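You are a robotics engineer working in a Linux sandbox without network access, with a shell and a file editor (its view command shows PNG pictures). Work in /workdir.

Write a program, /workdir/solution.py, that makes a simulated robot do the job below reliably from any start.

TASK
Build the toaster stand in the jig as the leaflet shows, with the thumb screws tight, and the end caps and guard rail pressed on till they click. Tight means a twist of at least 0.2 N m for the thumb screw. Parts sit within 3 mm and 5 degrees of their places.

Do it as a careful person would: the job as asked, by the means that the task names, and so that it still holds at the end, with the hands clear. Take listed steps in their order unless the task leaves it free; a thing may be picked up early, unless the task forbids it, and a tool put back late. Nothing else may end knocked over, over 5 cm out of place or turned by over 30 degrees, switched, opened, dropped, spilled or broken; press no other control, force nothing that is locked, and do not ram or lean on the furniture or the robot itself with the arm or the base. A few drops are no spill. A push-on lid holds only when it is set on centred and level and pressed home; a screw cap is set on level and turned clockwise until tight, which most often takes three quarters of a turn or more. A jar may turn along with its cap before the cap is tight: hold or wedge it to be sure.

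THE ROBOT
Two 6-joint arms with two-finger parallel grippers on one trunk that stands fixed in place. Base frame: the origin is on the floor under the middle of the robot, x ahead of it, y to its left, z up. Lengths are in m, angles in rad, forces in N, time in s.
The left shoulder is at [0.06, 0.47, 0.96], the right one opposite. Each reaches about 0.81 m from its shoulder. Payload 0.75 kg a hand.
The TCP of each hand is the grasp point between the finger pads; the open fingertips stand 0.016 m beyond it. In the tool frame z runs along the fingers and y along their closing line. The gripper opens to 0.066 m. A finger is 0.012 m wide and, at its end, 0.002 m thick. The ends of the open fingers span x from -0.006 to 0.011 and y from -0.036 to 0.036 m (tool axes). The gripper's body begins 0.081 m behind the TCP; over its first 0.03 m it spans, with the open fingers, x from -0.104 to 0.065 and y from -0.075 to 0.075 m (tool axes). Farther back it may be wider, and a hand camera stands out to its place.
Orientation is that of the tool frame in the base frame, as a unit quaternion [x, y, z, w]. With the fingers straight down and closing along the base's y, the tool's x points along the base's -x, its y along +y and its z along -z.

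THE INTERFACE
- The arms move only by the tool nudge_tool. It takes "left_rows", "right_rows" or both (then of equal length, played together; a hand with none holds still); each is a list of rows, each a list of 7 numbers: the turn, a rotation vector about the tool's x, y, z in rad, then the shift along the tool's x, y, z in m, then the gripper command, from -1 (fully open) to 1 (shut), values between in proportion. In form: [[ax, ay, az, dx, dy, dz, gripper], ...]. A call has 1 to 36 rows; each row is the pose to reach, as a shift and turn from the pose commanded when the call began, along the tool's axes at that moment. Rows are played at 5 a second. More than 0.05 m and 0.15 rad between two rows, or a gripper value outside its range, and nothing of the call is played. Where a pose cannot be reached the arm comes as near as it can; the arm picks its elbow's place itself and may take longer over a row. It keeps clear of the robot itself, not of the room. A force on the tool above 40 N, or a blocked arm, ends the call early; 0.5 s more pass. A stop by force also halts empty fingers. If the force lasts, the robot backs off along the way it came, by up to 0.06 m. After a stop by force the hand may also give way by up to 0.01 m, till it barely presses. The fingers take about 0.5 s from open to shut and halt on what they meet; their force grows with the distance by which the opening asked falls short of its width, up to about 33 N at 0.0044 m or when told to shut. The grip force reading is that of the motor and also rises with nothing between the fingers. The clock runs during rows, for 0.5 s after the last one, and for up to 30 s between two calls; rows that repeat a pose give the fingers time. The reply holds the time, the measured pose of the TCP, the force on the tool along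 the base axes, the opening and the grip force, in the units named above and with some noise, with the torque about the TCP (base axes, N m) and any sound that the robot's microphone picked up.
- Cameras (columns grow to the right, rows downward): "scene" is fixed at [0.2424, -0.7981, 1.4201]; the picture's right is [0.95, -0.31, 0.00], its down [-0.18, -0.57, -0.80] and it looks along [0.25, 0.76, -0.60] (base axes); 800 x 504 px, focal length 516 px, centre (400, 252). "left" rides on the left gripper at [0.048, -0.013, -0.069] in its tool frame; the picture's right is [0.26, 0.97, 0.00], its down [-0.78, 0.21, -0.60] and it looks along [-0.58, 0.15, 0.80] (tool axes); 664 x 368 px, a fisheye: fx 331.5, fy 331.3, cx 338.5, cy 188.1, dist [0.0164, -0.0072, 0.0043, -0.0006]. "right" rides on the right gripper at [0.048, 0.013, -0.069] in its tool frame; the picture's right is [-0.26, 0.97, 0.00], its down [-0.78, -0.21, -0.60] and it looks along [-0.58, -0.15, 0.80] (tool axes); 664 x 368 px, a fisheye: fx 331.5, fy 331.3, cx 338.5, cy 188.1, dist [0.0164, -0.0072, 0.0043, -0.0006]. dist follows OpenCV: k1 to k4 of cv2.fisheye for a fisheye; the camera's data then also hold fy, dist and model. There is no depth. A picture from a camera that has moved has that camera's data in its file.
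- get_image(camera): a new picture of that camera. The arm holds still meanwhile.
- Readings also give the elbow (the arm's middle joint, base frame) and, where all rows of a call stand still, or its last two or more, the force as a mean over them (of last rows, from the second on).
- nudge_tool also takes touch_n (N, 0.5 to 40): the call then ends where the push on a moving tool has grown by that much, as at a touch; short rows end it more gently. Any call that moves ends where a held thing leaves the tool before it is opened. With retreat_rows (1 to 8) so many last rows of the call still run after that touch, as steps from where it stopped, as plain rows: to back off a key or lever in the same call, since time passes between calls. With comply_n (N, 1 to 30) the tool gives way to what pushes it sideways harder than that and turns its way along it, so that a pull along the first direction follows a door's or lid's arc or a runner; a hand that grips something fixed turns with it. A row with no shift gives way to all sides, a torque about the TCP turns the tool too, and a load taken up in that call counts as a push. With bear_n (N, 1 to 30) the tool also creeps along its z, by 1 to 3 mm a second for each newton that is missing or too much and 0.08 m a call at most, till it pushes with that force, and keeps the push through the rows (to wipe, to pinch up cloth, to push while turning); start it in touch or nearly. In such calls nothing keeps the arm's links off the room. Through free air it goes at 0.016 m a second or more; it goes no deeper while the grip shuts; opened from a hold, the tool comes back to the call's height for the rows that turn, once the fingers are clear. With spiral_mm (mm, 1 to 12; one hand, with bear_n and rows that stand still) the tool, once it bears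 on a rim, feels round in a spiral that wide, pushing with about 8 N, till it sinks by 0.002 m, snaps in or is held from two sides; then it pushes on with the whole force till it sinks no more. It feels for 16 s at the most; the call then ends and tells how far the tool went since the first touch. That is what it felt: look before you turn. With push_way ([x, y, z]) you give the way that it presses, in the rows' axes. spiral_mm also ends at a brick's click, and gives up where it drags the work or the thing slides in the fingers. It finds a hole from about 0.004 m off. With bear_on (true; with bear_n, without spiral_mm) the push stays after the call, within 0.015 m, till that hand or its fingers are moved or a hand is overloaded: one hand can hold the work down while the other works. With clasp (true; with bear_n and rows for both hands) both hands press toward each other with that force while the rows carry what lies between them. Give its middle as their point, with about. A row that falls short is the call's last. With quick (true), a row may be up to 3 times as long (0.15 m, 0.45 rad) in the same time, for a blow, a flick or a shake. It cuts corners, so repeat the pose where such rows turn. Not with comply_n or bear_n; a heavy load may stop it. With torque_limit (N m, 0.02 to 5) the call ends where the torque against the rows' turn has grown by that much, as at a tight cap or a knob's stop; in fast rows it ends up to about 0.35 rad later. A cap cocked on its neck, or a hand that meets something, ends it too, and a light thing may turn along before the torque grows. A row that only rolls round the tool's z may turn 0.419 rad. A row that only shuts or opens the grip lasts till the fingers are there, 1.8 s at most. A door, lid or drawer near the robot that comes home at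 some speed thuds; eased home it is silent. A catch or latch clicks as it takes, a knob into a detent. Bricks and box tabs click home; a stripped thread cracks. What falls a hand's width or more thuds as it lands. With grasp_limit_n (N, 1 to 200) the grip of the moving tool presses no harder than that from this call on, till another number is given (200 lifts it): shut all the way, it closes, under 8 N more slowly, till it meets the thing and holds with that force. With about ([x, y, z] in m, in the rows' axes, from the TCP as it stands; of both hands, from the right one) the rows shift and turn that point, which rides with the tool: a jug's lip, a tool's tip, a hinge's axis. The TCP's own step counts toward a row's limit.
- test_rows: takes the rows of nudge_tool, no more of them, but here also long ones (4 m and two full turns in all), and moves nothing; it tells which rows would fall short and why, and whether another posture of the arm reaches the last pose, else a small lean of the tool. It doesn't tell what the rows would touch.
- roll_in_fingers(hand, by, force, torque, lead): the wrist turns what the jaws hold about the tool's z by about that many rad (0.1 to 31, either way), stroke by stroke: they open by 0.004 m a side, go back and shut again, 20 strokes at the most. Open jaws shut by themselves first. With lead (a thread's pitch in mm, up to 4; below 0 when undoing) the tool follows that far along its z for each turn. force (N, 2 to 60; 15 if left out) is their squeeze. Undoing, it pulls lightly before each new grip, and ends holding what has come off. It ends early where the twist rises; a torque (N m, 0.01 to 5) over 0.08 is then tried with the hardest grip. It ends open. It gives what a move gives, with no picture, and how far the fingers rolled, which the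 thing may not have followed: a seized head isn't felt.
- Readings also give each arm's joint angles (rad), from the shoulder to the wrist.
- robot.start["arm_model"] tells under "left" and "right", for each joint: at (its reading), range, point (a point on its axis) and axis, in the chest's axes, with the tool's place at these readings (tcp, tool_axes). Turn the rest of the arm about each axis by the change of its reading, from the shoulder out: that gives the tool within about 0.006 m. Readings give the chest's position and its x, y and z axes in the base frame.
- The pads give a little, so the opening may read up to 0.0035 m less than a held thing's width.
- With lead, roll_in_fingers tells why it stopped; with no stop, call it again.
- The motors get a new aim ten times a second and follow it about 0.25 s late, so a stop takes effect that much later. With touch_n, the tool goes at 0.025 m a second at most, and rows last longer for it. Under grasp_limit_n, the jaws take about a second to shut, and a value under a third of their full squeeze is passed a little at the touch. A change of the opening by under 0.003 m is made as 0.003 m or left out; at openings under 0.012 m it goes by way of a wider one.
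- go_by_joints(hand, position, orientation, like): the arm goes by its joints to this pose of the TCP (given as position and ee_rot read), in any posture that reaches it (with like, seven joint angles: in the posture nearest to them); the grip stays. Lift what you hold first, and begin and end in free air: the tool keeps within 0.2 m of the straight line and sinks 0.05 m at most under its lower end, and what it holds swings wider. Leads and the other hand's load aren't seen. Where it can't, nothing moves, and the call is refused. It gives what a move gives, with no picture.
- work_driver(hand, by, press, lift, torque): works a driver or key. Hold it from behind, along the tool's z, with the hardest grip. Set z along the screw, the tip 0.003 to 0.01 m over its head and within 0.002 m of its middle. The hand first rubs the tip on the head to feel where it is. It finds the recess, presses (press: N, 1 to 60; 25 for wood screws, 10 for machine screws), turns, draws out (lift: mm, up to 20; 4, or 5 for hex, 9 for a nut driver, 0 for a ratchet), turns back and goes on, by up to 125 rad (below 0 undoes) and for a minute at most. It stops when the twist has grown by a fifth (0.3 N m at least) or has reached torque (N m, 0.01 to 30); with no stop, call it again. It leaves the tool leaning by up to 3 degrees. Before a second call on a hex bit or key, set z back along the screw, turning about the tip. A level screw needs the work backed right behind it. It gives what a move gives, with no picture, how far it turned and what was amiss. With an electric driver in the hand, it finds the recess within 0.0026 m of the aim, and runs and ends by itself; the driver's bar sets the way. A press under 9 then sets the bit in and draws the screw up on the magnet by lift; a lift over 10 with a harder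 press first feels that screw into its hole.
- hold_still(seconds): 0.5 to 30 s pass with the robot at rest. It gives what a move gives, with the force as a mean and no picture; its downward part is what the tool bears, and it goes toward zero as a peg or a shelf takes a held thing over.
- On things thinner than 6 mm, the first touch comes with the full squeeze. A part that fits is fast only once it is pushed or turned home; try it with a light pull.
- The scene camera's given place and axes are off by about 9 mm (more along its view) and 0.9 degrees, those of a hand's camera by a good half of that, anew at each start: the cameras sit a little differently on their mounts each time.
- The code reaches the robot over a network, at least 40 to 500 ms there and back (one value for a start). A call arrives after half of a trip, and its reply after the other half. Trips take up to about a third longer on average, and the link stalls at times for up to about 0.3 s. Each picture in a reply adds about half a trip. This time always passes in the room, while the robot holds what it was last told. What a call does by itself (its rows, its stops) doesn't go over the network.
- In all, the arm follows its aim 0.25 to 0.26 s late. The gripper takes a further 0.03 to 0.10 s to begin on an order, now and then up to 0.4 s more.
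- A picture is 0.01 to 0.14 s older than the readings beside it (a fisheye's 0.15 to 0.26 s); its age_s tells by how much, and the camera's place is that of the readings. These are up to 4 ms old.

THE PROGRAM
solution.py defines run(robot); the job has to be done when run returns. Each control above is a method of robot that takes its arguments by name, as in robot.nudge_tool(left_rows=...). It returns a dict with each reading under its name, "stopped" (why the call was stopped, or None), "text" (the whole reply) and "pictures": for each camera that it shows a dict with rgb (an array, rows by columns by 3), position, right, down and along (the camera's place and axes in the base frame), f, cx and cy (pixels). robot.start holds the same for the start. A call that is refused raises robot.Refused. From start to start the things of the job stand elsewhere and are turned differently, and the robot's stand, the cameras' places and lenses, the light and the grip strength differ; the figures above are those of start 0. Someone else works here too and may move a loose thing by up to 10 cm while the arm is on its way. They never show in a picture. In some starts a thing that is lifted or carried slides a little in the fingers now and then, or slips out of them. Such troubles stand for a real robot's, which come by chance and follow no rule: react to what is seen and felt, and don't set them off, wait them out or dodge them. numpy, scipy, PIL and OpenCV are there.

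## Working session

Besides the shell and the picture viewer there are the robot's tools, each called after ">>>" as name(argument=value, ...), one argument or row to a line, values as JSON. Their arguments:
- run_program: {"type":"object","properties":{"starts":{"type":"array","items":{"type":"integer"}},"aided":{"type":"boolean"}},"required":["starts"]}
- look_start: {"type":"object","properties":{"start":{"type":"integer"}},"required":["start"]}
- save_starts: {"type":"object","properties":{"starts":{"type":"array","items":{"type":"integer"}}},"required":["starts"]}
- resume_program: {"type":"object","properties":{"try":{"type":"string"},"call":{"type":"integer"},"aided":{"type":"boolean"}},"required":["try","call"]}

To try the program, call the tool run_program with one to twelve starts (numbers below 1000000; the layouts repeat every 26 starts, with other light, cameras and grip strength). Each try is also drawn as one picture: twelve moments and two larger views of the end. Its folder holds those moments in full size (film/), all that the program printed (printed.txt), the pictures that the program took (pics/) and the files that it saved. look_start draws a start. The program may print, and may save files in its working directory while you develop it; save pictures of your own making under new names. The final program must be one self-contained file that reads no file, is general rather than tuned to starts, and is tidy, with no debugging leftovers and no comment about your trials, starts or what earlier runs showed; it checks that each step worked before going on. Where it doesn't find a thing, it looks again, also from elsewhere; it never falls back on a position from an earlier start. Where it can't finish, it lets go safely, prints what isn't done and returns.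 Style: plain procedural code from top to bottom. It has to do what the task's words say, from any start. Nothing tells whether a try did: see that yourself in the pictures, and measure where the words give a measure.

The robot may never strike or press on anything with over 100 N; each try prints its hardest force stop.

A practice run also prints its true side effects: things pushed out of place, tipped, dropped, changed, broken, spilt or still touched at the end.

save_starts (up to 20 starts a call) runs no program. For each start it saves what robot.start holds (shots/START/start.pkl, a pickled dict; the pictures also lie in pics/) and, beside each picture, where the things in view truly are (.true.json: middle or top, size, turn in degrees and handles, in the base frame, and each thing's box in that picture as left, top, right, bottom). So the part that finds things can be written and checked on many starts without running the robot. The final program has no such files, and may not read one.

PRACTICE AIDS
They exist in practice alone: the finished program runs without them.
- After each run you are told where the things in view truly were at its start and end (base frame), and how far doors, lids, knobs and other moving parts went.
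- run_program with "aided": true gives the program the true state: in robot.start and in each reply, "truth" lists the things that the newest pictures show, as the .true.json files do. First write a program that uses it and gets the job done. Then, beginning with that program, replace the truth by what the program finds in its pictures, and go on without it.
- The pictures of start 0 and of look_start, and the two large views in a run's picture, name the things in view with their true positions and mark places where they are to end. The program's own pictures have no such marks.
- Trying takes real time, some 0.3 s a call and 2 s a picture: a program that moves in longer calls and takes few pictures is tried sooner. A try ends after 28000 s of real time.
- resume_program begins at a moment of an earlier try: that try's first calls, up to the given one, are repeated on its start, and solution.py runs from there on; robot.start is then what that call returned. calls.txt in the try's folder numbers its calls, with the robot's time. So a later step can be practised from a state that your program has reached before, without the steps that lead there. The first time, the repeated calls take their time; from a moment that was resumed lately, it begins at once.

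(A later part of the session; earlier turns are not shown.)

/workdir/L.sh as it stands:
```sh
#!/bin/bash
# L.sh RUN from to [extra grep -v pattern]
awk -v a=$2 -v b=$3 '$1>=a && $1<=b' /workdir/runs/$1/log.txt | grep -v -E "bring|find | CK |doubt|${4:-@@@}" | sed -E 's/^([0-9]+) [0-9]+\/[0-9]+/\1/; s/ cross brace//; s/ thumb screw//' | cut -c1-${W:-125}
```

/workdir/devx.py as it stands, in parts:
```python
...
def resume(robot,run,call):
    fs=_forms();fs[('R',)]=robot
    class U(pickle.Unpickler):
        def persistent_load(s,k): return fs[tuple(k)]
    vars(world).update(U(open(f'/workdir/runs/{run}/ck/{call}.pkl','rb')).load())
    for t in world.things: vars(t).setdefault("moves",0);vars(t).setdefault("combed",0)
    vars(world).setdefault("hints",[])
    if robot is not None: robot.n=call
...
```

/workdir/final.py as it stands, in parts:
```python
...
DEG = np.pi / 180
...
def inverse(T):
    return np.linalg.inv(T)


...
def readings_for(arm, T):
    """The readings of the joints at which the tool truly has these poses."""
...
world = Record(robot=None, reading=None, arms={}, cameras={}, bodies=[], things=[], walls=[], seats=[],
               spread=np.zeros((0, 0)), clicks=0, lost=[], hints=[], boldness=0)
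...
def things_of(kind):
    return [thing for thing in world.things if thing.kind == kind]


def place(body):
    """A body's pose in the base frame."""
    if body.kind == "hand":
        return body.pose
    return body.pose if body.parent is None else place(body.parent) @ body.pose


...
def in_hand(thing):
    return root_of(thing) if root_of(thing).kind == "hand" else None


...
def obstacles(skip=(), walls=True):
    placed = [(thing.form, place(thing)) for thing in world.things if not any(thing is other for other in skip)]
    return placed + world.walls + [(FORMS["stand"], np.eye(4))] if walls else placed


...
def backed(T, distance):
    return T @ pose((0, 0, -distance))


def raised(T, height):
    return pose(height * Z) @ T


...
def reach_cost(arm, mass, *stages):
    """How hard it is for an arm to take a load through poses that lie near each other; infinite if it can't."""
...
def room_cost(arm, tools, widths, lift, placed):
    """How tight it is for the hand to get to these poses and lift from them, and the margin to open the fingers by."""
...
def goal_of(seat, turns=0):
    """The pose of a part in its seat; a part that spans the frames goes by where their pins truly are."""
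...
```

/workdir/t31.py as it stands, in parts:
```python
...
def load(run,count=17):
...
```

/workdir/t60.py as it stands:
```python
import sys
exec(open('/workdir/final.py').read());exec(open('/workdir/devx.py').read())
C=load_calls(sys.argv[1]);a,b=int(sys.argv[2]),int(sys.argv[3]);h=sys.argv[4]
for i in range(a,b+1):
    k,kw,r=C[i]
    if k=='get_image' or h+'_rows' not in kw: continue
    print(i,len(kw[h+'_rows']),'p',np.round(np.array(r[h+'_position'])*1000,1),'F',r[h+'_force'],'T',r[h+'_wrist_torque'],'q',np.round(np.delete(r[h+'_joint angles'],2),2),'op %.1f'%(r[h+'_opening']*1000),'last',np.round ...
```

```bash
cd /workdir; for r in 112 106; do echo == $r; cat runs/038_start$r/printed.txt | head -5; grep -n "PLAN\|TROUBLE\|shut\|lifted\|held\|!!" runs/038_start$r/log.txt | grep -A30 "PLAN brace" | tail -22 | cut -c1-170; done
```

```text
== 112
back cross brace: it has slipped out of the fingers
Traceback (most recent call last):
106:116 427/50 PLAN brace 13 stop 3.79 r t7 az-1 m9 [-28   0  10] -> r t8 az90 m9 [-28   0  10] front cross brace 0
112:123 435/51 shut 14.1 of 15.0
113:124 437/51 lifted 14.1
114:125 439/51 held 0.98 142.0 [-0.0 -0.0 -0.0 0.0 -0.0 0.3] op 14.1
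117:125 439/51 PLAN brace 13 stop 3.83 r t8 az-10 m5 [-29   1  11] -> r t7 az97 m9 [-29   1  11] front cross brace 0
119:130 460/55 held 0.85 313.0 [0.9 -0.3 -0.3 -1.2 -0.7 1.2] op 14.1
139:153 499/57 PLAN brace 13 direct 2.36 r t51 az0 m9 [3 5 4] -> r t50 az0 m9 [3 5 4] back cross brace 0
145:160 507/58 shut 18.2 of 21.1
146:162 517/58 !! nudge_tool stopped in row 11 (right hand): the held thing left the tool; the commanded pose is now the measured one ()
147:162 517/58 TROUBLE it has slipped out of the fingers
153:174 541/61 PLAN brace 12 stop 3.91 r t15 az-177 m9 [-15   0   9] -> r t15 az90 m9 [-15   0   9] front cross brace 0
158:180 549/61 shut 14.1 of 15.0
159:181 551/61 lifted 14.1
160:182 552/61 held 0.97 121.0 [-0.0 0.1 0.0 -0.1 0.0 0.0] op 14.1
163:182 552/62 PLAN brace 12 stop 3.69 r t15 az-174 m5 [-16   1  10] -> r t15 az88 m9 [-16   1  10] front cross brace 0
165:187 582/69 held 0.87 223.0 [0.7 0.8 0.0 -0.4 -1.0 1.1] op 14.1
181:202 607/72 PLAN brace 12 direct 2.31 r t49 az0 m9 [-3 -5  4] -> r t50 az0 m9 [-3 -5  4] back cross brace 0
188:212 622/72 shut 18.2 of 21.1
189:215 636/72 lifted 17.9
190:216 637/72 held 0.93 193.0 [-0.0 0.0 0.0 -0.0 0.0 0.2] op 17.9
193:216 637/73 PLAN brace 12 direct 2.24 r t50 az1 m5 [-4 -5  3] -> r t51 az0 m9 [-4 -5  3] back cross brace 0
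== 106
back cross brace: it has slipped out of the fingers
Traceback (most recent call last):
144:149 543/90 PLAN brace 13 stop 4.72 r t15 az-2 m9 [-19   0   7] -> r t15 az90 m9 [-19   0   7] front cross brace 0
149:155 550/91 shut 14.1 of 15.0
150:156 552/91 lifted 14.1
151:157 553/91 held 0.88 133.0 [0.0 -0.0 -0.0 -0.1 0.2 0.1] op 14.1
154:157 554/91 PLAN brace 13 stop 3.95 r t15 az-1 m5 [-18   0   7] -> r t15 az91 m9 [-18   0   7] front cross brace 0
156:159 582/100 !! nudge_tool stopped in row 10 (right hand): the held thing left the tool; the commanded pose is now the measured one ()
157:159 582/100 TROUBLE it has slipped out of the fingers
163:168 599/104 PLAN brace 12 stop 4.74 r t8 az-3 m9 [-28   0  10] -> r t7 az90 m9 [-28   0  10] front cross brace 0
170:177 611/104 shut 14.1 of 15.0
171:178 612/104 lifted 14.1
172:179 614/105 held 0.90 133.0 [0.0 0.0 -0.0 -0.0 0.1 -0.0] op 14.1
175:179 614/105 PLAN brace 12 stop 4.34 r t8 az-2 m5 [-27   0  12] -> r t8 az91 m9 [-27   0  12] front cross brace 0
177:184 639/112 held 0.87 239.0 [0.2 0.3 -0.1 0.0 -0.1 0.0] op 14.1
194:200 662/114 PLAN brace 12 direct 2.75 r t51 az13 m9 [2 6 5] -> r t51 az13 m9 [2 6 5] back cross brace 0
199:207 673/114 shut 18.2 of 21.1
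200:210 685/114 lifted 18.2
201:211 686/115 held 0.93 175.0 [0.0 -0.0 -0.0 0.0 0.0 0.0] op 18.2
204:211 686/115 PLAN brace 12 direct 2.44 r t51 az13 m5 [2 4 2] -> r t53 az14 m9 [2 4 2] back cross brace 0
206:227 730/119 held far 0.80 551.0 [-0.3 0.6 0.2 -1.8 -1.1 2.3]
207:227 730/119 held 0.64 559.0 [-2.3 0.9 0.1 -0.7 -0.2 -2.4] op 17.9
```

```bash
cd /workdir; W=150 ./L.sh 038_start112 153 174; W=150 ./L.sh 038_start112 216 300 view; echo; W=150 ./L.sh 038_start106 157 168;  W=150 ./L.sh 038_start106 211 300 view; python t60.py 038_start112 159 163 right; python t60.py 038_start106 157 160 right
```

```text
153 seen front 0.93 258.0 True
153 view left (0.94 96) 
153 view right (0.94 162) 
153 PLAN brace 13 direct 2.36 r t51 az0 m9 [3 5 4] -> r t50 az0 m9 [3 5 4] back 0
155 before brace 13 (0.91 234) 
157 before brace 13 (0.89 245) 
160 shut 18.2 of 21.1
162 !! nudge_tool stopped in row 11 (right hand): the held thing left the tool; the commanded pose is now the measured one ()
162 TROUBLE it has slipped out of the fingers
174 PLAN brace 12 stop 3.91 r t15 az-177 m9 [-15   0   9] -> r t15 az90 m9 [-15   0   9] front 0
216 held 0.93 193.0 [-0.0 0.0 0.0 -0.0 0.0 0.2] op 17.9
216 PLAN brace 12 direct 2.24 r t50 az1 m5 [-4 -5  3] -> r t51 az0 m9 [-4 -5  3] back 0

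157 held 0.88 133.0 [0.0 -0.0 -0.0 -0.1 0.2 0.1] op 14.1
157 view right (0.88 132) 
157 PLAN brace 13 stop 3.95 r t15 az-1 m5 [-18   0   7] -> r t15 az91 m9 [-18   0   7] front 0
157 no route
159 !! nudge_tool stopped in row 10 (right hand): the held thing left the tool; the commanded pose is now the measured one ()
159 TROUBLE it has slipped out of the fingers
168 PLAN brace 12 stop 4.74 r t8 az-3 m9 [-28   0  10] -> r t7 az90 m9 [-28   0  10] front 0
211 held 0.93 175.0 [0.0 -0.0 -0.0 0.0 0.0 0.0] op 18.2
211 PLAN brace 12 direct 2.44 r t51 az13 m5 [2 4 2] -> r t53 az14 m9 [2 4 2] back 0
227 held far 0.80 551.0 [-0.3 0.6 0.2 -1.8 -1.1 2.3]
227 held 0.64 559.0 [-2.3 0.9 0.1 -0.7 -0.2 -2.4] op 17.9
234 sink 12.0 is 15.4 2.70 17.9
235 sink 4.00 is 8.53 3.55 15.2
236 wiggled 8.73
237 wiggled 8.33
159 5 p [ 551.9 -145.6  814.8] F [-7.6, -8.1, 4.3] T [-0.24, -0.21, -0.19] q [ 0.78  0.75  1.54 -1.36  0.62  0.28] op 39.0 last [-0.  -0.  -0.  -0.2 -0.7  0. ] 
160 1 p [ 552.1 -145.   814.1] F [-7.1, -5.4, 5.7] T [0.27, 0.19, 0.28] q [ 0.78  0.75  1.54 -1.36  0.62  0.29] op 18.2 last [ 0.  0.  0.  0. -0.  0.] 
161 25 p [ 552.2 -144.9  823.9] F [8.2, 9.4, -9.1] T [-0.16, 0.0, -0.29] q [ 0.78  0.73  1.54 -1.33  0.63  0.25] op 17.9 last [  0.8  -0.6   1.   -0.6 -21.4 -15.2] 
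162 25 p [ 552.6 -143.9  830.1] F [-2.1, -2.4, -0.9] T [0.19, 0.04, 0.36] q [ 0.78  0.73  1.52 -1.28  0.66  0.22] op 0.0 last [ -0.   -0.    0.    0.2 -10.4  -8.2] 
159 36 p [ 504.8 -281.2  936.5] F [-1.7, -0.1, -1.2] T [0.17, -0.2, -0.01] q [ 0.44  0.27  1.68 -0.12  0.85  0.32] op 0.0 last [ -34.9   13.6 -114.1   10.9  224.8  -59.3] 
160 10 p [ 436.3 -303.7  964.2] F [0.8, -0.1, -6.3] T [0.21, -0.16, 0.04] q [ 0.49  0.2   1.65 -0.17  1.28 -0.33] op 0.0 last [  2.2  17.7 -40.1  53.3  -8.6 -57.4] 
```

```bash
cd /workdir; for r in 121 137 114 120 122; do echo == $r; a=$(grep -n "PLAN shelf" runs/038_start$r/log.txt | head -1 | cut -d: -f2 | cut -d' ' -f1); W=140 ./L.sh 038_start$r $a $((a+75)) "view|before" | awk '/PLAN none/{n++} n<2' | awk '/PLAN screw/{exit} {print}'; done
```

```text
== 121
303 where 0.86 311.0 stray 0.89 289.0 [-0.5 -1.6 -0.0 0.8 1.3 1.6]
303 seen front 0.86 311.0 True
303 PLAN shelf 6 hand over 9.85 l t20 az-1 m9 [-97   0  24] -> r t15 az5 m9 [-83 -29   9]  0
309 shut 14.8 of 14.6
311 lifted 14.8
312 held 0.80 456.0 [0.0 -0.0 0.0 -0.0 -0.0 -0.0] op 14.8
312 PLAN shelf 6 hand over 9.48 l t66 az-68 m5 [-97  -1  24] -> r t14 az22 m9 [-83 -29   9]  0
317 held 0.74 1050.0 [-0.2 -0.5 0.1 0.2 -0.1 -0.1] op 14.8
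326 shut 15.3 of 18.0
330 held 0.72 242.0 [0.0 0.0 0.0 -0.1 0.0 0.1] op 13.0
330 PLAN shelf 6 direct 3.20 r t13 az20 m5 [-81 -33   9] -> r t86 az1 m9 [-81 -33   9] shelf 0
336 held far 0.79 764.0 [-0.4 -2.6 -5.7 3.4 -10.6 5.1]
336 held 0.56 822.0 [4.1 1.2 -0.7 0.5 -0.9 0.9] op 13.3
344 sink 6.00 is 25.6 5.39 15.6
345 wiggled 25.9
346 wiggled 25.8
350 held far 0.80 756.0 [-8.8 2.1 -1.3 -5.2 -1.8 -7.7]
350 held 0.40 740.0 [7.0 7.1 -1.1 4.1 -3.0 -0.6] op 16.4
352 TROUBLE it has turned in the fingers
352 PLAN shelf 6 direct 1.32 r t85 az7 m5 [-76 -31   8] -> r t86 az9 m9 [-76 -31   8] shelf 0
356 held far 0.73 903.0 [-4.3 1.6 -1.5 0.6 -1.7 -5.0]
356 held 0.69 897.0 [4.5 8.8 -9.8 2.5 -3.6 -6.2] op 18.7
359 !! nudge_tool stopped in row 5 (right hand): the force on the tool passed its limit at 40 N (the readings are from after the stop); the 
360 sink 6.00 is 28.4 4.38 13.0
364 held far 0.48 745.0 [6.2 -5.1 3.4 -4.9 3.6 10.1]
364 held 0.42 973.0 [2.6 11.5 -13.1 3.3 -4.3 -6.9] op 12.2
366 held far 0.47 1321.0 [5.2 -5.2 4.8 -6.4 6.9 9.5]
366 held 0.39 1561.0 [2.6 11.5 -13.1 3.3 -4.3 -6.9] op 12.2
368 held far 0.81 1501.0 [11.3 -1.9 -4.5 0.1 -10.6 7.3]
368 held 0.40 1875.0 [2.6 11.5 -13.1 3.3 -4.3 -6.9] op 12.2
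370 TROUBLE it has turned in the fingers
370 PLAN none
370 TROUBLE it is out of reach
== 137
248 where 0.81 361.0 stray 0.87 295.0 [-0.2 -1.9 -0.2 0.4 1.1 0.4]
248 seen front 0.81 361.0 True
248 PLAN shelf 6 hand over 10.19 l t10 az0 m9 [-97  -1  23] -> r t23 az37 m9 [-82  33   9]  0
257 shut 14.7 of 14.6
259 lifted 14.7
260 held 0.74 444.0 [-0.0 0.0 0.0 -0.0 0.0 -0.0] op 14.7
260 PLAN shelf 6 hand over 10.12 l t65 az-79 m5 [-97  -2  23] -> r t18 az18 m9 [-82  39   9]  0
265 held 0.74 737.0 [0.2 -0.7 -0.1 -0.3 -0.7 -0.4] op 14.7
271 shut 15.3 of 18.0
275 held far 0.78 168.0 [8.7 0.3 0.1 1.6 14.2 -4.5]
275 held 0.58 196.0 [0.0 -0.0 -0.0 -0.0 -0.0 0.0] op 13.0
278 held far 0.79 552.0 [8.8 -2.9 -1.5 6.6 14.5 -2.5]
278 held 0.53 595.0 [0.0 0.0 -0.0 -0.0 -0.0 -0.1] op 13.0
278 PLAN shelf 6 direct 3.28 r t17 az14 m5 [-80  39   6] -> r t82 az-18 m9 [-80  39   6] shelf 0
282 held 0.78 633.0 [8.3 -2.4 3.6 -1.0 -4.1 2.7] op 12.8
291 sink 6.00 is 24.3 1.38 13.7
292 wiggled 25.0
293 !! nudge_tool stopped in row 3 (right hand): the force on the tool passed its limit at 40 N (the readings are from after the stop); the 
293 wiggled 25.3
297 held 0.74 667.0 [8.0 -7.6 4.1 -1.5 -4.0 0.6] op 12.4
302 TROUBLE it has turned in the fingers
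302 PLAN none
302 TROUBLE it is out of reach
== 114
211 where 0.83 353.0 stray 0.84 351.0 [0.0 -2.4 0.0 0.7 -1.4 1.0]
211 seen front 0.83 353.0 True
211 PLAN shelf 6 hand over 9.88 l t15 az-1 m9 [-97  -1  23] -> r t19 az7 m9 [-82  33   9]  0
218 shut 14.7 of 14.6
220 lifted 14.7
221 held far 0.72 458.0 [0.2 -0.3 1.1 -0.0 -0.0 0.8]
221 held 0.72 457.0 [0.0 -0.0 0.0 -0.0 -0.0 -0.0] op 14.7
221 PLAN shelf 6 hand over 9.85 l t65 az-74 m5 [-97   0  24] -> r t12 az10 m9 [-82  39   9]  0
226 held 0.77 734.0 [-0.2 -1.1 -0.1 -0.0 -0.7 0.0] op 14.7
233 shut 15.4 of 18.0
237 held far 0.64 189.0 [4.1 2.7 -0.7 -3.4 6.8 -7.8]
237 held 0.58 191.0 [-0.0 0.0 -0.0 0.0 0.0 -0.0] op 13.3
240 held far 0.64 545.0 [7.6 1.2 -1.1 -0.9 12.9 -6.4]
240 held 0.49 673.0 [-0.0 0.0 -0.0 0.0 0.0 -0.0] op 13.3
240 PLAN shelf 6 direct 2.98 r t11 az3 m5 [-80  38   7] -> r t81 az-21 m9 [-80  38   7] shelf 0
245 held 0.74 655.0 [8.9 -5.5 3.9 -1.7 -3.9 3.5] op 13.3
249 TROUBLE things are not where they were
249 PLAN shelf 6 direct 1.48 r t83 az-20 m5 [-80  37   7] -> r t82 az-26 m9 [-80  37   7] shelf 0
253 held far 0.73 600.0 [1.4 -0.4 3.7 0.9 5.5 0.1]
253 held 0.68 603.0 [8.5 -10.5 4.3 -3.1 -4.4 2.3] op 12.9
262 !! nudge_tool stopped in row 4 (right hand): the force on the tool passed its limit at 40 N (the readings are from after the stop); the 
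262 sink 6.00 is 26.8 2.50 12.9
263 wiggled 36.8
264 wiggled 36.9
268 held far 0.74 483.0 [1.5 2.4 5.4 -1.4 7.6 -3.8]
268 held 0.68 513.0 [9.2 -14.4 6.2 -3.2 -5.1 -0.4] op 12.6
276 TROUBLE it has turned in the fingers
276 PLAN none
281 !! nudge_tool stopped in row 12 (right hand): the force on the tool passed its limit at 40 N (the readings are from after the stop); the
283 TROUBLE it cannot be set in as it is held
== 120
344 where 0.87 406.0 stray 0.87 397.0 [0.0 -1.0 0.2 0.1 1.0 0.8]
344 seen front 0.87 406.0 True
344 PLAN shelf 6 hand over 11.09 l t25 az-1 m9 [-97   1  24] -> r t19 az14 m9 [-83 -29   9]  0
354 shut 14.7 of 14.6
357 lifted 14.7
358 held 0.79 410.0 [0.0 -0.0 0.0 -0.0 -0.0 -0.0] op 14.7
358 PLAN shelf 6 hand over 9.73 l t66 az-63 m5 [-97   0  24] -> r t14 az27 m9 [-83 -29   9]  0
363 held 0.78 878.0 [-0.0 -0.6 0.2 -0.2 -0.3 -0.1] op 14.7
373 shut 15.5 of 18.0
377 held far 0.77 185.0 [0.4 -7.4 0.8 12.2 0.5 -2.7]
377 held 0.62 206.0 [-0.0 -0.0 -0.0 -0.0 0.0 0.0] op 13.5
380 held far 0.83 699.0 [-0.6 -10.0 -0.7 18.1 -1.4 -2.0]
380 held 0.45 764.0 [-0.0 -0.0 -0.0 0.0 0.0 0.0] op 13.5
380 PLAN shelf 6 direct 5.98 r t13 az25 m5 [-83 -30   7] -> r t81 az5 m9 [-83 -30   7] shelf 0
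385 held 0.79 708.0 [8.3 5.1 -0.5 2.9 -3.5 0.7] op 13.5
392 sink 6.00 is 5.44 3.40 13.2
393 sink -2.00 is 1.40 1.71 13.2
394 sink -3.00 is 1.77 1.54 13.2
396 where 0.79 708.0 stray 0.79 709.0 [-0.2 -0.2 -0.2 -0.3 1.0 0.5]
400 follow up jig 5 False 0.43 0.46 [604.4 -234.9 740.0]
401 follow up jig 5 True 0.43 0.51 [601.9 -231.8 740.7]
402 follow up jig 5 False 0.48 0.52 [607.3 -234.6 740.1]
402 where 0.38 866.0 stray 0.52 943.0 [0.3 -0.6 1.7 -7.6 -0.5 3.5]
405 where 0.55 1449.0 stray 0.59 1560.0 [0.1 0.8 -0.1 -2.5 0.4 1.0]
407 where 0.61 2220.0 stray 0.64 2327.0 [0.1 0.7 -0.1 -2.2 1.3 1.2]
407 seen shelf 0.61 2220.0 True
== 122
284 seen front 0.91 254.0 True
284 PLAN shelf 6 hand over 10.35 l t10 az-4 m9 [-97  -1  24] -> r t25 az56 m9 [-84 -33   9]  0
290 shut 14.8 of 14.6
292 lifted 14.8
293 held 0.76 476.0 [0.0 0.0 -0.0 -0.0 -0.0 -0.0] op 14.8
293 PLAN shelf 6 hand over 9.97 l t65 az-83 m5 [-97  -2  25] -> r t20 az48 m9 [-84 -33   9]  0
299 held 0.74 1065.0 [0.3 -0.9 -0.0 -0.1 -0.3 -0.1] op 14.8
305 shut 16.0 of 18.0
309 held far 0.84 302.0 [0.8 -5.8 1.6 9.8 4.1 -5.1]
309 held 0.56 338.0 [0.0 0.0 -0.0 0.1 -0.0 0.1] op 13.7
312 held far 0.82 814.0 [1.9 -8.0 1.6 13.7 6.4 -2.4]
312 held 0.56 901.0 [0.0 0.0 -0.0 0.0 -0.0 0.0] op 13.7
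312 PLAN shelf 6 direct 2.95 r t20 az49 m5 [-83 -33   7] -> r t83 az17 m9 [-83 -33   7] shelf 0
317 held 0.82 783.0 [7.2 1.5 -3.2 0.2 -4.0 5.1] op 13.7
320 sink 6.00 is 9.09 0.98 13.7
321 sink -2.00 is 2.03 0.86 13.7
322 sink -3.00 is 2.61 1.19 14.1
324 where 0.80 724.0 stray 0.80 724.0 [-0.1 0.0 -0.2 -0.1 1.1 0.9]
329 where 0.82 786.0 stray 0.82 786.0 [0.0 0.1 -0.1 0.3 1.3 0.3]
329 seen shelf 0.82 786.0 True
```

```bash
cd /workdir; sed -n 1,218p src/f_plan.py
```

```text
# ---------------------------------------------------------------- keeping clear

FAR, HEAVY = 0.04, 0.15
HOLDING_TORQUES = np.array([0.5, 0.2, 0.4])


def finger_balls():
    """Balls (x, y, z, radius) that fill the finger on the side of +y, with its tip at y = 0."""
    balls, z = [], 15.0
    while z > -78:
        back, front, inner, outer = (np.interp(-z, (-16, 37, 50, 81), values) for values in (
            (-1.5, -18.6, -23, -25), (9.4, 19.8, 29.5, 24), (0, 5.3, 6, 6), (2.1, 24, 28, 34)))
        r = (outer - inner) / 2
        balls += [(x, inner + r, z, r) for x in np.linspace(back + r, front - r, 4 if z > 5 else 3)]
        z -= max(3, 1.3 * r)
    return np.array(balls) * MM


def body_balls(sign):
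    balls = [(x, y, -96, 16) for x in (-15, 15) for y in np.linspace(-60, 60, 7)]
    balls += [(x, y, z, 17) for x in (-89, -68) for y in (-8, 8) for z in (-101, -120)]
    balls += [(-45, 0, -120, 24), (0, 0, -135, 38), (0, 0, -170, 38), (0, 0, -205, 42)]
    balls += [(54, 14 * sign, -77, 17), (40, 14 * sign, -95, 14)]
    return np.array(balls, float) * MM


FINGER_BALLS = finger_balls()


def hand_balls(arm, opening):
    finger = FINGER_BALLS + (0, opening / 2, 0, 0)
    return np.vstack([finger, finger * (1, -1, 1, 1), body_balls(arm.sign)])


def placed_balls(T, balls):
    centres = balls[:, :3] @ np.swapaxes(T[..., :3, :3], -1, -2) + T[..., None, :3, 3]
    return np.concatenate([centres, np.broadcast_to(balls[:, 3:], centres.shape[:-1] + (1,))], -1)


def link_balls(links):
    share = np.linspace(0, 0.85, 6)[:, None]
    fore = links.elbow[..., None, :] + share * (links.wrist - links.elbow)[..., None, :]
    return np.concatenate([fore, np.full(fore.shape[:-1] + (1,), 0.042)], -1)


def gaps_to(balls, placed):
    """Distance of each ball from the nearest of some placed shapes, up to FAR."""
    centres, radii = np.ascontiguousarray(balls[:, :3].T, np.float32), balls[:, 3].astype(np.float32)
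    gaps = np.full(len(balls), FAR, np.float32)
    if not len(balls):
        return gaps
    low, high = centres.min(1) - radii.max() - FAR, centres.max(1) + radii.max() + FAR
    for form, T in placed:
        middle, half = carry(T, (form.low + form.high) / 2), (form.high - form.low) / 2
        if (np.abs(middle - (low + high) / 2) > (high - low) / 2 + np.abs(T[:3, :3]) @ half).any():
            continue
        local = T[:3, :3].T.astype(np.float32) @ (centres - T[:3, 3:].astype(np.float32))
        x, y, z = (np.abs(local[k] - float(form.low[k] + half[k])) - float(half[k]) for k in range(3))
        near = np.nonzero(np.maximum(np.maximum(x, y), z) < radii + gaps)[0]
        if len(near):
            rounding = form.boxes[:, 6:]
            x, y, z = (np.abs(local[k, near] - form.boxes[:, k, None]) - form.boxes[:, 3 + k, None] for k in range(3))
            flat = box_gap(x + rounding, y + rounding) - rounding
            gaps[near] = np.minimum(gaps[near], box_gap(flat, z).min(0) - radii[near])
    return gaps


def box_gap(a, b):
    """Distance from a corner, given the distances beyond its two sides."""
    return np.sqrt(np.maximum(a, 0) ** 2 + np.maximum(b, 0) ** 2) + np.minimum(np.maximum(a, b), 0)


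def gap_to(balls, form, T):
    return gaps_to(balls, [(form, T)])


def room_gap(balls, placed):
    """For each set of balls, its least distance from the table and some placed shapes."""
    flat = balls.reshape(-1, 4)
    return np.minimum(flat[:, 2] - flat[:, 3] - TABLE, gaps_to(flat, placed)).reshape(balls.shape[:-1]).min(-1)


def ball_gap(balls, others):
    """For each set of balls, its least distance from some other balls."""
    flat = balls.reshape(-1, 4)
    gaps = np.full(len(flat), FAR)
    low, high = (others[:, :3] - others[:, 3:]).min(0) - FAR, (others[:, :3] + others[:, 3:]).max(0) + FAR
    near = ((flat[:, :3] + flat[:, 3:] > low) & (flat[:, :3] - flat[:, 3:] < high)).all(1)
    if near.any():
        gaps[near] = (cdist(flat[near, :3], others[:, :3]) - others[:, 3]).min(1) - flat[near, 3]
    return np.minimum(gaps.reshape(balls.shape[:-1]).min(-1), FAR)


def obstacles(skip=(), walls=True):
    placed = [(thing.form, place(thing)) for thing in world.things if not any(thing is other for other in skip)]
    return placed + world.walls + [(FORMS["stand"], np.eye(4))] if walls else placed


def arm_balls(arm, links, opening):
    return np.concatenate([placed_balls(links.tool, hand_balls(arm, opening)), link_balls(links)], -2)


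def gap_between(arm, q):
    """For one or many sets of joint angles, how near the arm comes to the other one."""
    other = other_arm(arm)
    return ball_gap(arm_balls(arm, true_links(arm, q), 0.05), arm_balls(other, true_links(other), 0.05))


def arm_gap(arm, q, opening=None):
    """For one or many sets of joint angles, how near the arm and its load come to anything."""
    links, other = true_links(arm, q), other_arm(arm)
    balls = arm_balls(arm, links, arm.opening if opening is None else opening)
    if arm.held:
        balls = np.concatenate([balls, placed_balls(links.tool @ arm.held.pose, arm.held.form.balls)], -2)
    gap = room_gap(balls, obstacles([arm.held]))
    others = arm_balls(other, true_links(other), other.opening) + (0, 0, 0, 0.008)
    gap = np.minimum(gap, ball_gap(balls, np.vstack([others[:2 * len(FINGER_BALLS):5], others[2 * len(FINGER_BALLS):]])))
    return np.minimum(gap, links.tool[..., 0, 3] - 0.18)


def weight_cost(thing, poses, grips):
    """How near the thing's weight comes to twisting it out of each grip."""
    lever = (inverse(grips) @ np.append(thing.form.centre, 1))[..., :3]
    torques = 9.81 * thing.mass * np.cross(lever, (poses @ grips)[..., 2, :3])
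    return ((torques / HOLDING_TORQUES) ** 2).sum(-1)


def least_bend(mass):
    """With the elbow straighter than this, friction and a load together read as a force that stops the arm."""
    return 4.4 * mass - 0.6


def joint_span(a, b):
    return np.linalg.norm((a - b) * (0.6, 0.5, 0.35, 0.15, 0.2, 0.13), axis=-1)


def joint_line(a, b, pitch):
    return a + np.linspace(0, 1, int(joint_span(a, b) / pitch) + 2)[1:, None] * (b - a)


def waypoints(arm, goal, count):
    """Joint angles strewn round both ends of a way and between them, the later ones farther; a heavy load leans little."""
    share = np.clip(RANDOM.uniform(-0.7, 1.7, (count, 1)), 0, 1)
    load = pose(carry(arm.held.pose, arm.held.form.centre)) if arm.held else np.eye(4)
    poses = true_links(arm, arm.q + share * (goal - arm.q)).tool @ load
    size = np.linspace(0.5, 1, count)[:, None] * np.maximum(RANDOM.uniform(-0.3, 1, (count, 5)), 0)
    poses[:, :3, 3] += 0.15 * size[:, :1] * RANDOM.normal(size=(count, 3)) * (1, 1, 0.5) + size[:, 1:3] @ [-0.3 * X, 0.4 * Z]
    turns = RANDOM.normal(size=(count, 3)) * (size[:, 3:] @ [(0.6, 0.6, 0), 1.3 * Z])
    if load_of(arm) > HEAVY:
        ends = true_links(arm, np.array([arm.q, goal])).tool[:, 2, :3]
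        turns[:, :2] = 0.3 * turns[:, :2] + np.cross(np.einsum("nij,nj->ni", poses[:, :3, :3], unit((1 - share) * ends[0] + share * ends[1])), Z)[:, :2]
    for part in ((1, 1, 0), Z):
        poses[:, :3, :3] = Rotation.from_rotvec(turns * part).as_matrix() @ poses[:, :3, :3]
    return np.clip(readings_for(arm, poses @ inverse(load)), LOW + 0.1, HIGH - 0.1)


def shortened(corners, is_clear):
    """A way with its corners cut where there is room."""
    for attempt in range(30):
        if attempt % 10 == 0:
            for k in reversed(range(1, len(corners) - 1)):
                if is_clear(corners[k - 1], corners[k + 1]):
                    del corners[k]
        elif attempt < 20 and len(corners) > 2:
            i, k = np.sort(RANDOM.choice(len(corners) - 1, 2, replace=False))
            a, b = (corners[n] + RANDOM.random() * (corners[n + 1] - corners[n]) for n in (i, k))
            if is_clear(a, b):
                corners[i + 1:k + 1] = [a, b]
    return corners


def burdens(arm, q):
    """How much a load twists in the grip and how much it strains the arm."""
    twist = weight_cost(arm.held, chain(arm, q, arm.shoulder).tool @ arm.held.pose, inverse(arm.held.pose))
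    by_pocket = arm.held.kind == "shelf" and arm.width < 16 * MM
    return np.column_stack([twist / (0.07 if by_pocket else 0.3), (least_bend(arm.held.mass) - q[:, 2]) / 0.05])


def route(arm, goal, wanted, patience):
    """Joint angles that lead to the goal clear of everything and easy on a heavy load, or None."""
    start = arm.q
    ends = arm_gap(arm, np.array([start, goal]))
    bearable = 1 + np.maximum(burdens(arm, np.array([start, goal])).max(0), 0) if load_of(arm) > HEAVY else None

    def is_free(q):
        needed = np.minimum(ends[0] + 4 * wanted * joint_span(q, start), ends[1] + 4 * wanted * joint_span(q, goal)) - 3 * MM
        free = arm_gap(arm, q) >= np.minimum(needed, wanted)
        return free if bearable is None else free & (burdens(arm, q) < bearable).all(1)

    def is_clear(a, b):
        line = joint_line(a, b, 0.012)
        return (len(line) < 8 or is_free(line[2::5]).all()) and is_free(line).all()

    def grow(tree, target):
        """Stretch a tree of ways toward a target as far as there is room; True if it gets there."""
        way = tree[np.argmin(joint_span(np.array([way[-1] for way in tree]), target))]
        line = joint_line(way[-1], target, 0.012)
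        for part in np.array_split(line, len(line) // 8 + 1):
            free = np.cumprod(is_free(part)).sum()
            if free:
                tree.append(way + [part[free - 1]])
            if free < len(part):
                return False
        return True

    if is_clear(start, goal):
        return [goal]
    trees = [[[start]], [[goal]]]
    for targets in np.array_split(waypoints(arm, goal, patience), patience // 40):
        for target in targets[is_free(targets)]:
            for first, second in (trees, trees[::-1]):
                size = len(first)
                grow(first, target)
                if len(first) > size and grow(second, first[-1][-1]):
                    return shortened(trees[0][-1] + trees[1][-1][-2::-1], is_clear)[1:]
    return None
```

```bash
cd /workdir; cat > t76.py <<'EOF'
import re
exec(open('/workdir/final.py').read());exec(open('/workdir/devx.py').read())
def trace(*a): pass
for n in (121,137,114,120,122,124,127,129,116,123):
    run=f'038_start{n}';L=open(f'runs/{run}/log.txt').read().split('\n')
    ks=[int(l.split()[0]) for i,l in enumerate(L) if 'CK shelf' in l and ('direct' in L[i+1] or 'none' in L[i+1])][:3]
    for ck in ks:
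        resume(None,run,ck);th=things_of('shelf')[0];arm=in_hand(th)
        if not arm: continue
        seat=[s for s in world.seats if s.kind=='shelf'][0];G=inverse(th.pose);T=goal_of(seat)@G
        q=readings_for(arm,T);g=Record(tools=G[None],widths=np.array([.018]),costs=np.zeros(1))
        print(n,ck,arm.name[0],'jig',np.round(place(seat.base)[:2,3]*1000),'q',np.round(q,2),'tilt %.0f az %.0f'%(np.arccos(-T[2,2])/DEG,np.arctan2(T[1,2],T[0,2])/DEG),'y up %.2f'%T[2,1],'reach %.1f'%reach_cost(arm,.5,T[None],raised(T,.047)[None],backed(T,.04)[None])[0],'room',np.round(room_cost(arm,T[None],g.widths,.047,obstacles([th]))[0],1))
EOF
python t76.py; python - <<'EOF'
import pickle
s=pickle.load(open('/workdir/shots/0/start.pkl','rb'));print(s['arm_model']['left']['range'])
EOF
```

```text
121 330 r jig [ 600. -186.] q [ 0.77  0.5   2.08 -2.3   1.07  1.18] tilt 86 az 1 y up -1.00 reach 0.0 room [0.]
121 352 r jig [ 600. -186.] q [ 0.7   0.48  2.12 -2.53  1.03  1.46] tilt 86 az 9 y up -0.98 reach 0.4 room [0.]
121 370 r jig [ 600. -186.] q [ 0.65  0.45  2.14 -2.69  0.95  1.41] tilt 85 az 15 y up -0.99 reach inf room [0.]
137 278 r jig [ 554. -193.] q [ 1.03  0.64  1.71 -1.61  1.3   0.66] tilt 82 az -18 y up -0.99 reach 0.5 room [0.1]
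137 302 r jig [ 554. -193.] q [ 1.03  0.73  1.52 -1.46  1.43  0.5 ] tilt 81 az -28 y up -0.98 reach inf room [0.6]
137 302 r jig [ 554. -193.] q [ 1.03  0.73  1.52 -1.46  1.43  0.5 ] tilt 81 az -28 y up -0.98 reach inf room [0.6]
114 240 r jig [ 550. -239.] q [ 0.95  0.56  1.86 -1.6   1.31  0.83] tilt 81 az -21 y up -0.99 reach 0.1 room [0.1]
114 249 r jig [ 550. -239.] q [ 0.96  0.6   1.79 -1.52  1.38  0.78] tilt 82 az -26 y up -0.99 reach 0.3 room [0.2]
114 276 r jig [ 550. -239.] q [ 0.96  0.69  1.63 -1.44  1.52  0.68] tilt 84 az -35 y up -0.99 reach 0.9 room [inf]
120 380 r jig [ 608. -235.] q [ 0.6   0.41  2.17 -2.54  1.01  1.32] tilt 81 az 5 y up -0.99 reach 0.4 room [0.]
122 312 r jig [554. -35.] q [ 0.98  0.58  1.85 -2.21  0.97  1.09] tilt 83 az 17 y up -0.99 reach 0.1 room [0.]
124 360 r jig [ 604. -190.] q [ 0.7   0.46  2.06 -2.28  1.    1.11] tilt 82 az 3 y up -0.99 reach 0.0 room [0.]
127 370 r jig [549. -40.] q [ 0.98  0.56  1.88 -2.17  0.95  1.09] tilt 83 az 16 y up -0.99 reach 0.1 room [0.]
129 307 r jig [557. -38.] q [ 0.96  0.57  1.83 -2.15  0.97  0.98] tilt 82 az 16 y up -0.99 reach 0.2 room [0.]
116 398 r jig [ 655. -186.] q [ 0.68  0.54  1.85 -2.24  0.86  0.92] tilt 79 az 0 y up -0.98 reach 0.1 room [0.]
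123 425 r jig [ 655. -138.] q [ 0.76  0.6   1.79 -2.26  0.87  0.97] tilt 82 az 4 y up -0.99 reach 0.3 room [0.]
[[-3.05433, 3.05433], [-1.81514, 1.22173], [0.0, 0.0], [0.03491, 3.10669], [-3.05433, 3.05433], [-1.8326, 2.19911], [-3.05433, 3.05433]]
```

```bash
cd /workdir; W=150 ./L.sh 038_start120 380 470 | head -60; ls runs/038_start120/snap | sort -n | awk '$1+0>=384 && $1+0<=420' | tr '\n' ' '; cat runs/038_start120/printed.txt
```

```text
380 held far 0.83 699.0 [-0.6 -10.0 -0.7 18.1 -1.4 -2.0]
380 held 0.45 764.0 [-0.0 -0.0 -0.0 0.0 0.0 0.0] op 13.5
380 view right (0.89 139) 
380 view left (0.81 572) 
380 PLAN shelf 6 direct 5.98 r t13 az25 m5 [-83 -30   7] -> r t81 az5 m9 [-83 -30   7] shelf 0
385 held 0.79 708.0 [8.3 5.1 -0.5 2.9 -3.5 0.7] op 13.5
385 view right (0.89 186) 
385 view left (0.78 551) 
387 view left (0.84 450) 
392 sink 6.00 is 5.44 3.40 13.2
393 sink -2.00 is 1.40 1.71 13.2
394 sink -3.00 is 1.77 1.54 13.2
396 where 0.79 708.0 stray 0.79 709.0 [-0.2 -0.2 -0.2 -0.3 1.0 0.5]
400 follow up jig 5 False 0.43 0.46 [604.4 -234.9 740.0]
401 follow up jig 5 True 0.43 0.51 [601.9 -231.8 740.7]
402 follow up jig 5 False 0.48 0.52 [607.3 -234.6 740.1]
402 where 0.38 866.0 stray 0.52 943.0 [0.3 -0.6 1.7 -7.6 -0.5 3.5]
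405 where 0.55 1449.0 stray 0.59 1560.0 [0.1 0.8 -0.1 -2.5 0.4 1.0]
407 where 0.61 2220.0 stray 0.64 2327.0 [0.1 0.7 -0.1 -2.2 1.3 1.2]
407 seen shelf 0.61 2220.0 True
407 view left (0.40 557) 
407 view right (0.65 393) 
407 view right (0.80 582) 
407 view left (0.73 781) 
407 PLAN screw 21 direct 0.80 r t40 az121 m9 [-2  0 28] -> r t40 az61 m9 [-2  0 28] back right 0
409 before screw 21 (0.91 64) 
412 before screw 21 (0.90 83) 
414 shut 24.0 of 25.2
416 tray 0.85 238.0 0.85 
418 tray 0.84 327.0 0.84 
419 lifted 24.0
420 held 0.74 118.0 [-0.0 0.0 0.0 -0.2 -0.0 -0.1] op 24.0
420 view right (0.74 107) 
420 PLAN screw 21 direct 0.81 r t39 az121 m5 [-4  1 28] -> r t42 az-44 m9 [-4  1 28] back right 0
425 held 0.78 147.0 [0.3 2.5 0.1 -1.2 -0.7 2.8] op 24.0
425 view right (0.75 109) 
425 view left (0.81 31) 
427 sink 6.00 is 5.88 1.10 24.0
428 sink 3.00 is 6.20 0.63 24.0
430 where 0.79 124.0 stray 0.76 126.0 [0.2 -0.0 -6.9 0.7 -1.0 0.1]
436 where 0.46 119.0 stray 0.70 79.0 [10.0 -2.2 -22.0 -3.2 4.4 -12.6]
439 where 0.42 165.0 stray 0.62 148.0 [-2.4 4.8 4.3 -9.8 1.7 -8.9]
441 where 0.46 193.0 stray 0.60 167.0 [3.4 -3.3 -0.4 -6.4 11.1 -9.1]
441 seen back right 0.60 167.0 False
441 view left (0.68 22) 
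441 view right (0.56 81) 
441 view right (0.57 43) 
441 view left (0.77 22) 
441 TROUBLE it is not in its seat
441 PLAN screw 21 direct 0.61 r t46 az59 m9 [ 2 -6 24] -> r t40 az61 m9 [ 2 -6 24] back right 0
443 before screw 21 (0.40 70) 
444 TROUBLE it is not where it was
454 PLAN screw 22 direct 2.00 r t39 az-80 m9 [-8  4 27] -> r t40 az-30 m9 [-8  4 27] back right 0
456 before screw 22 (0.81 67) 
458 before screw 22 (0.82 73) 
461 shut 24.0 of 25.2
463 tray 0.80 319.0 0.80 
465 tray 0.78 325.0 0.78 
466 lifted 24.0
467 held 0.83 81.0 [0.0 0.0 0.0 0.1 -0.0 0.0] op 24.0
385.jpg 387.jpg 407.jpg 409.jpg 412.jpg 416.jpg 418.jpg 420.jpg back right thumb screw: it is not in its seat
back right thumb screw: it is not where it was
back right thumb screw: it has turned in the fingers
back right thumb screw: it does not go in
front right thumb screw: it is not in its seat
front right thumb screw: it is not where it was
front right thumb screw: it is not where it was
guard rail: it has turned in the fingers
hook: the fingers have missed it
hook 4: it cannot be set in as it is held
hook 4: it cannot be set in as it is held
hook 4: it cannot be set in as it is held
hook 4: it cannot be set in as it is held
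hook 4: it cannot be set in as it is held
hook 4: it cannot be set in as it is held
The toaster stand is built.
```

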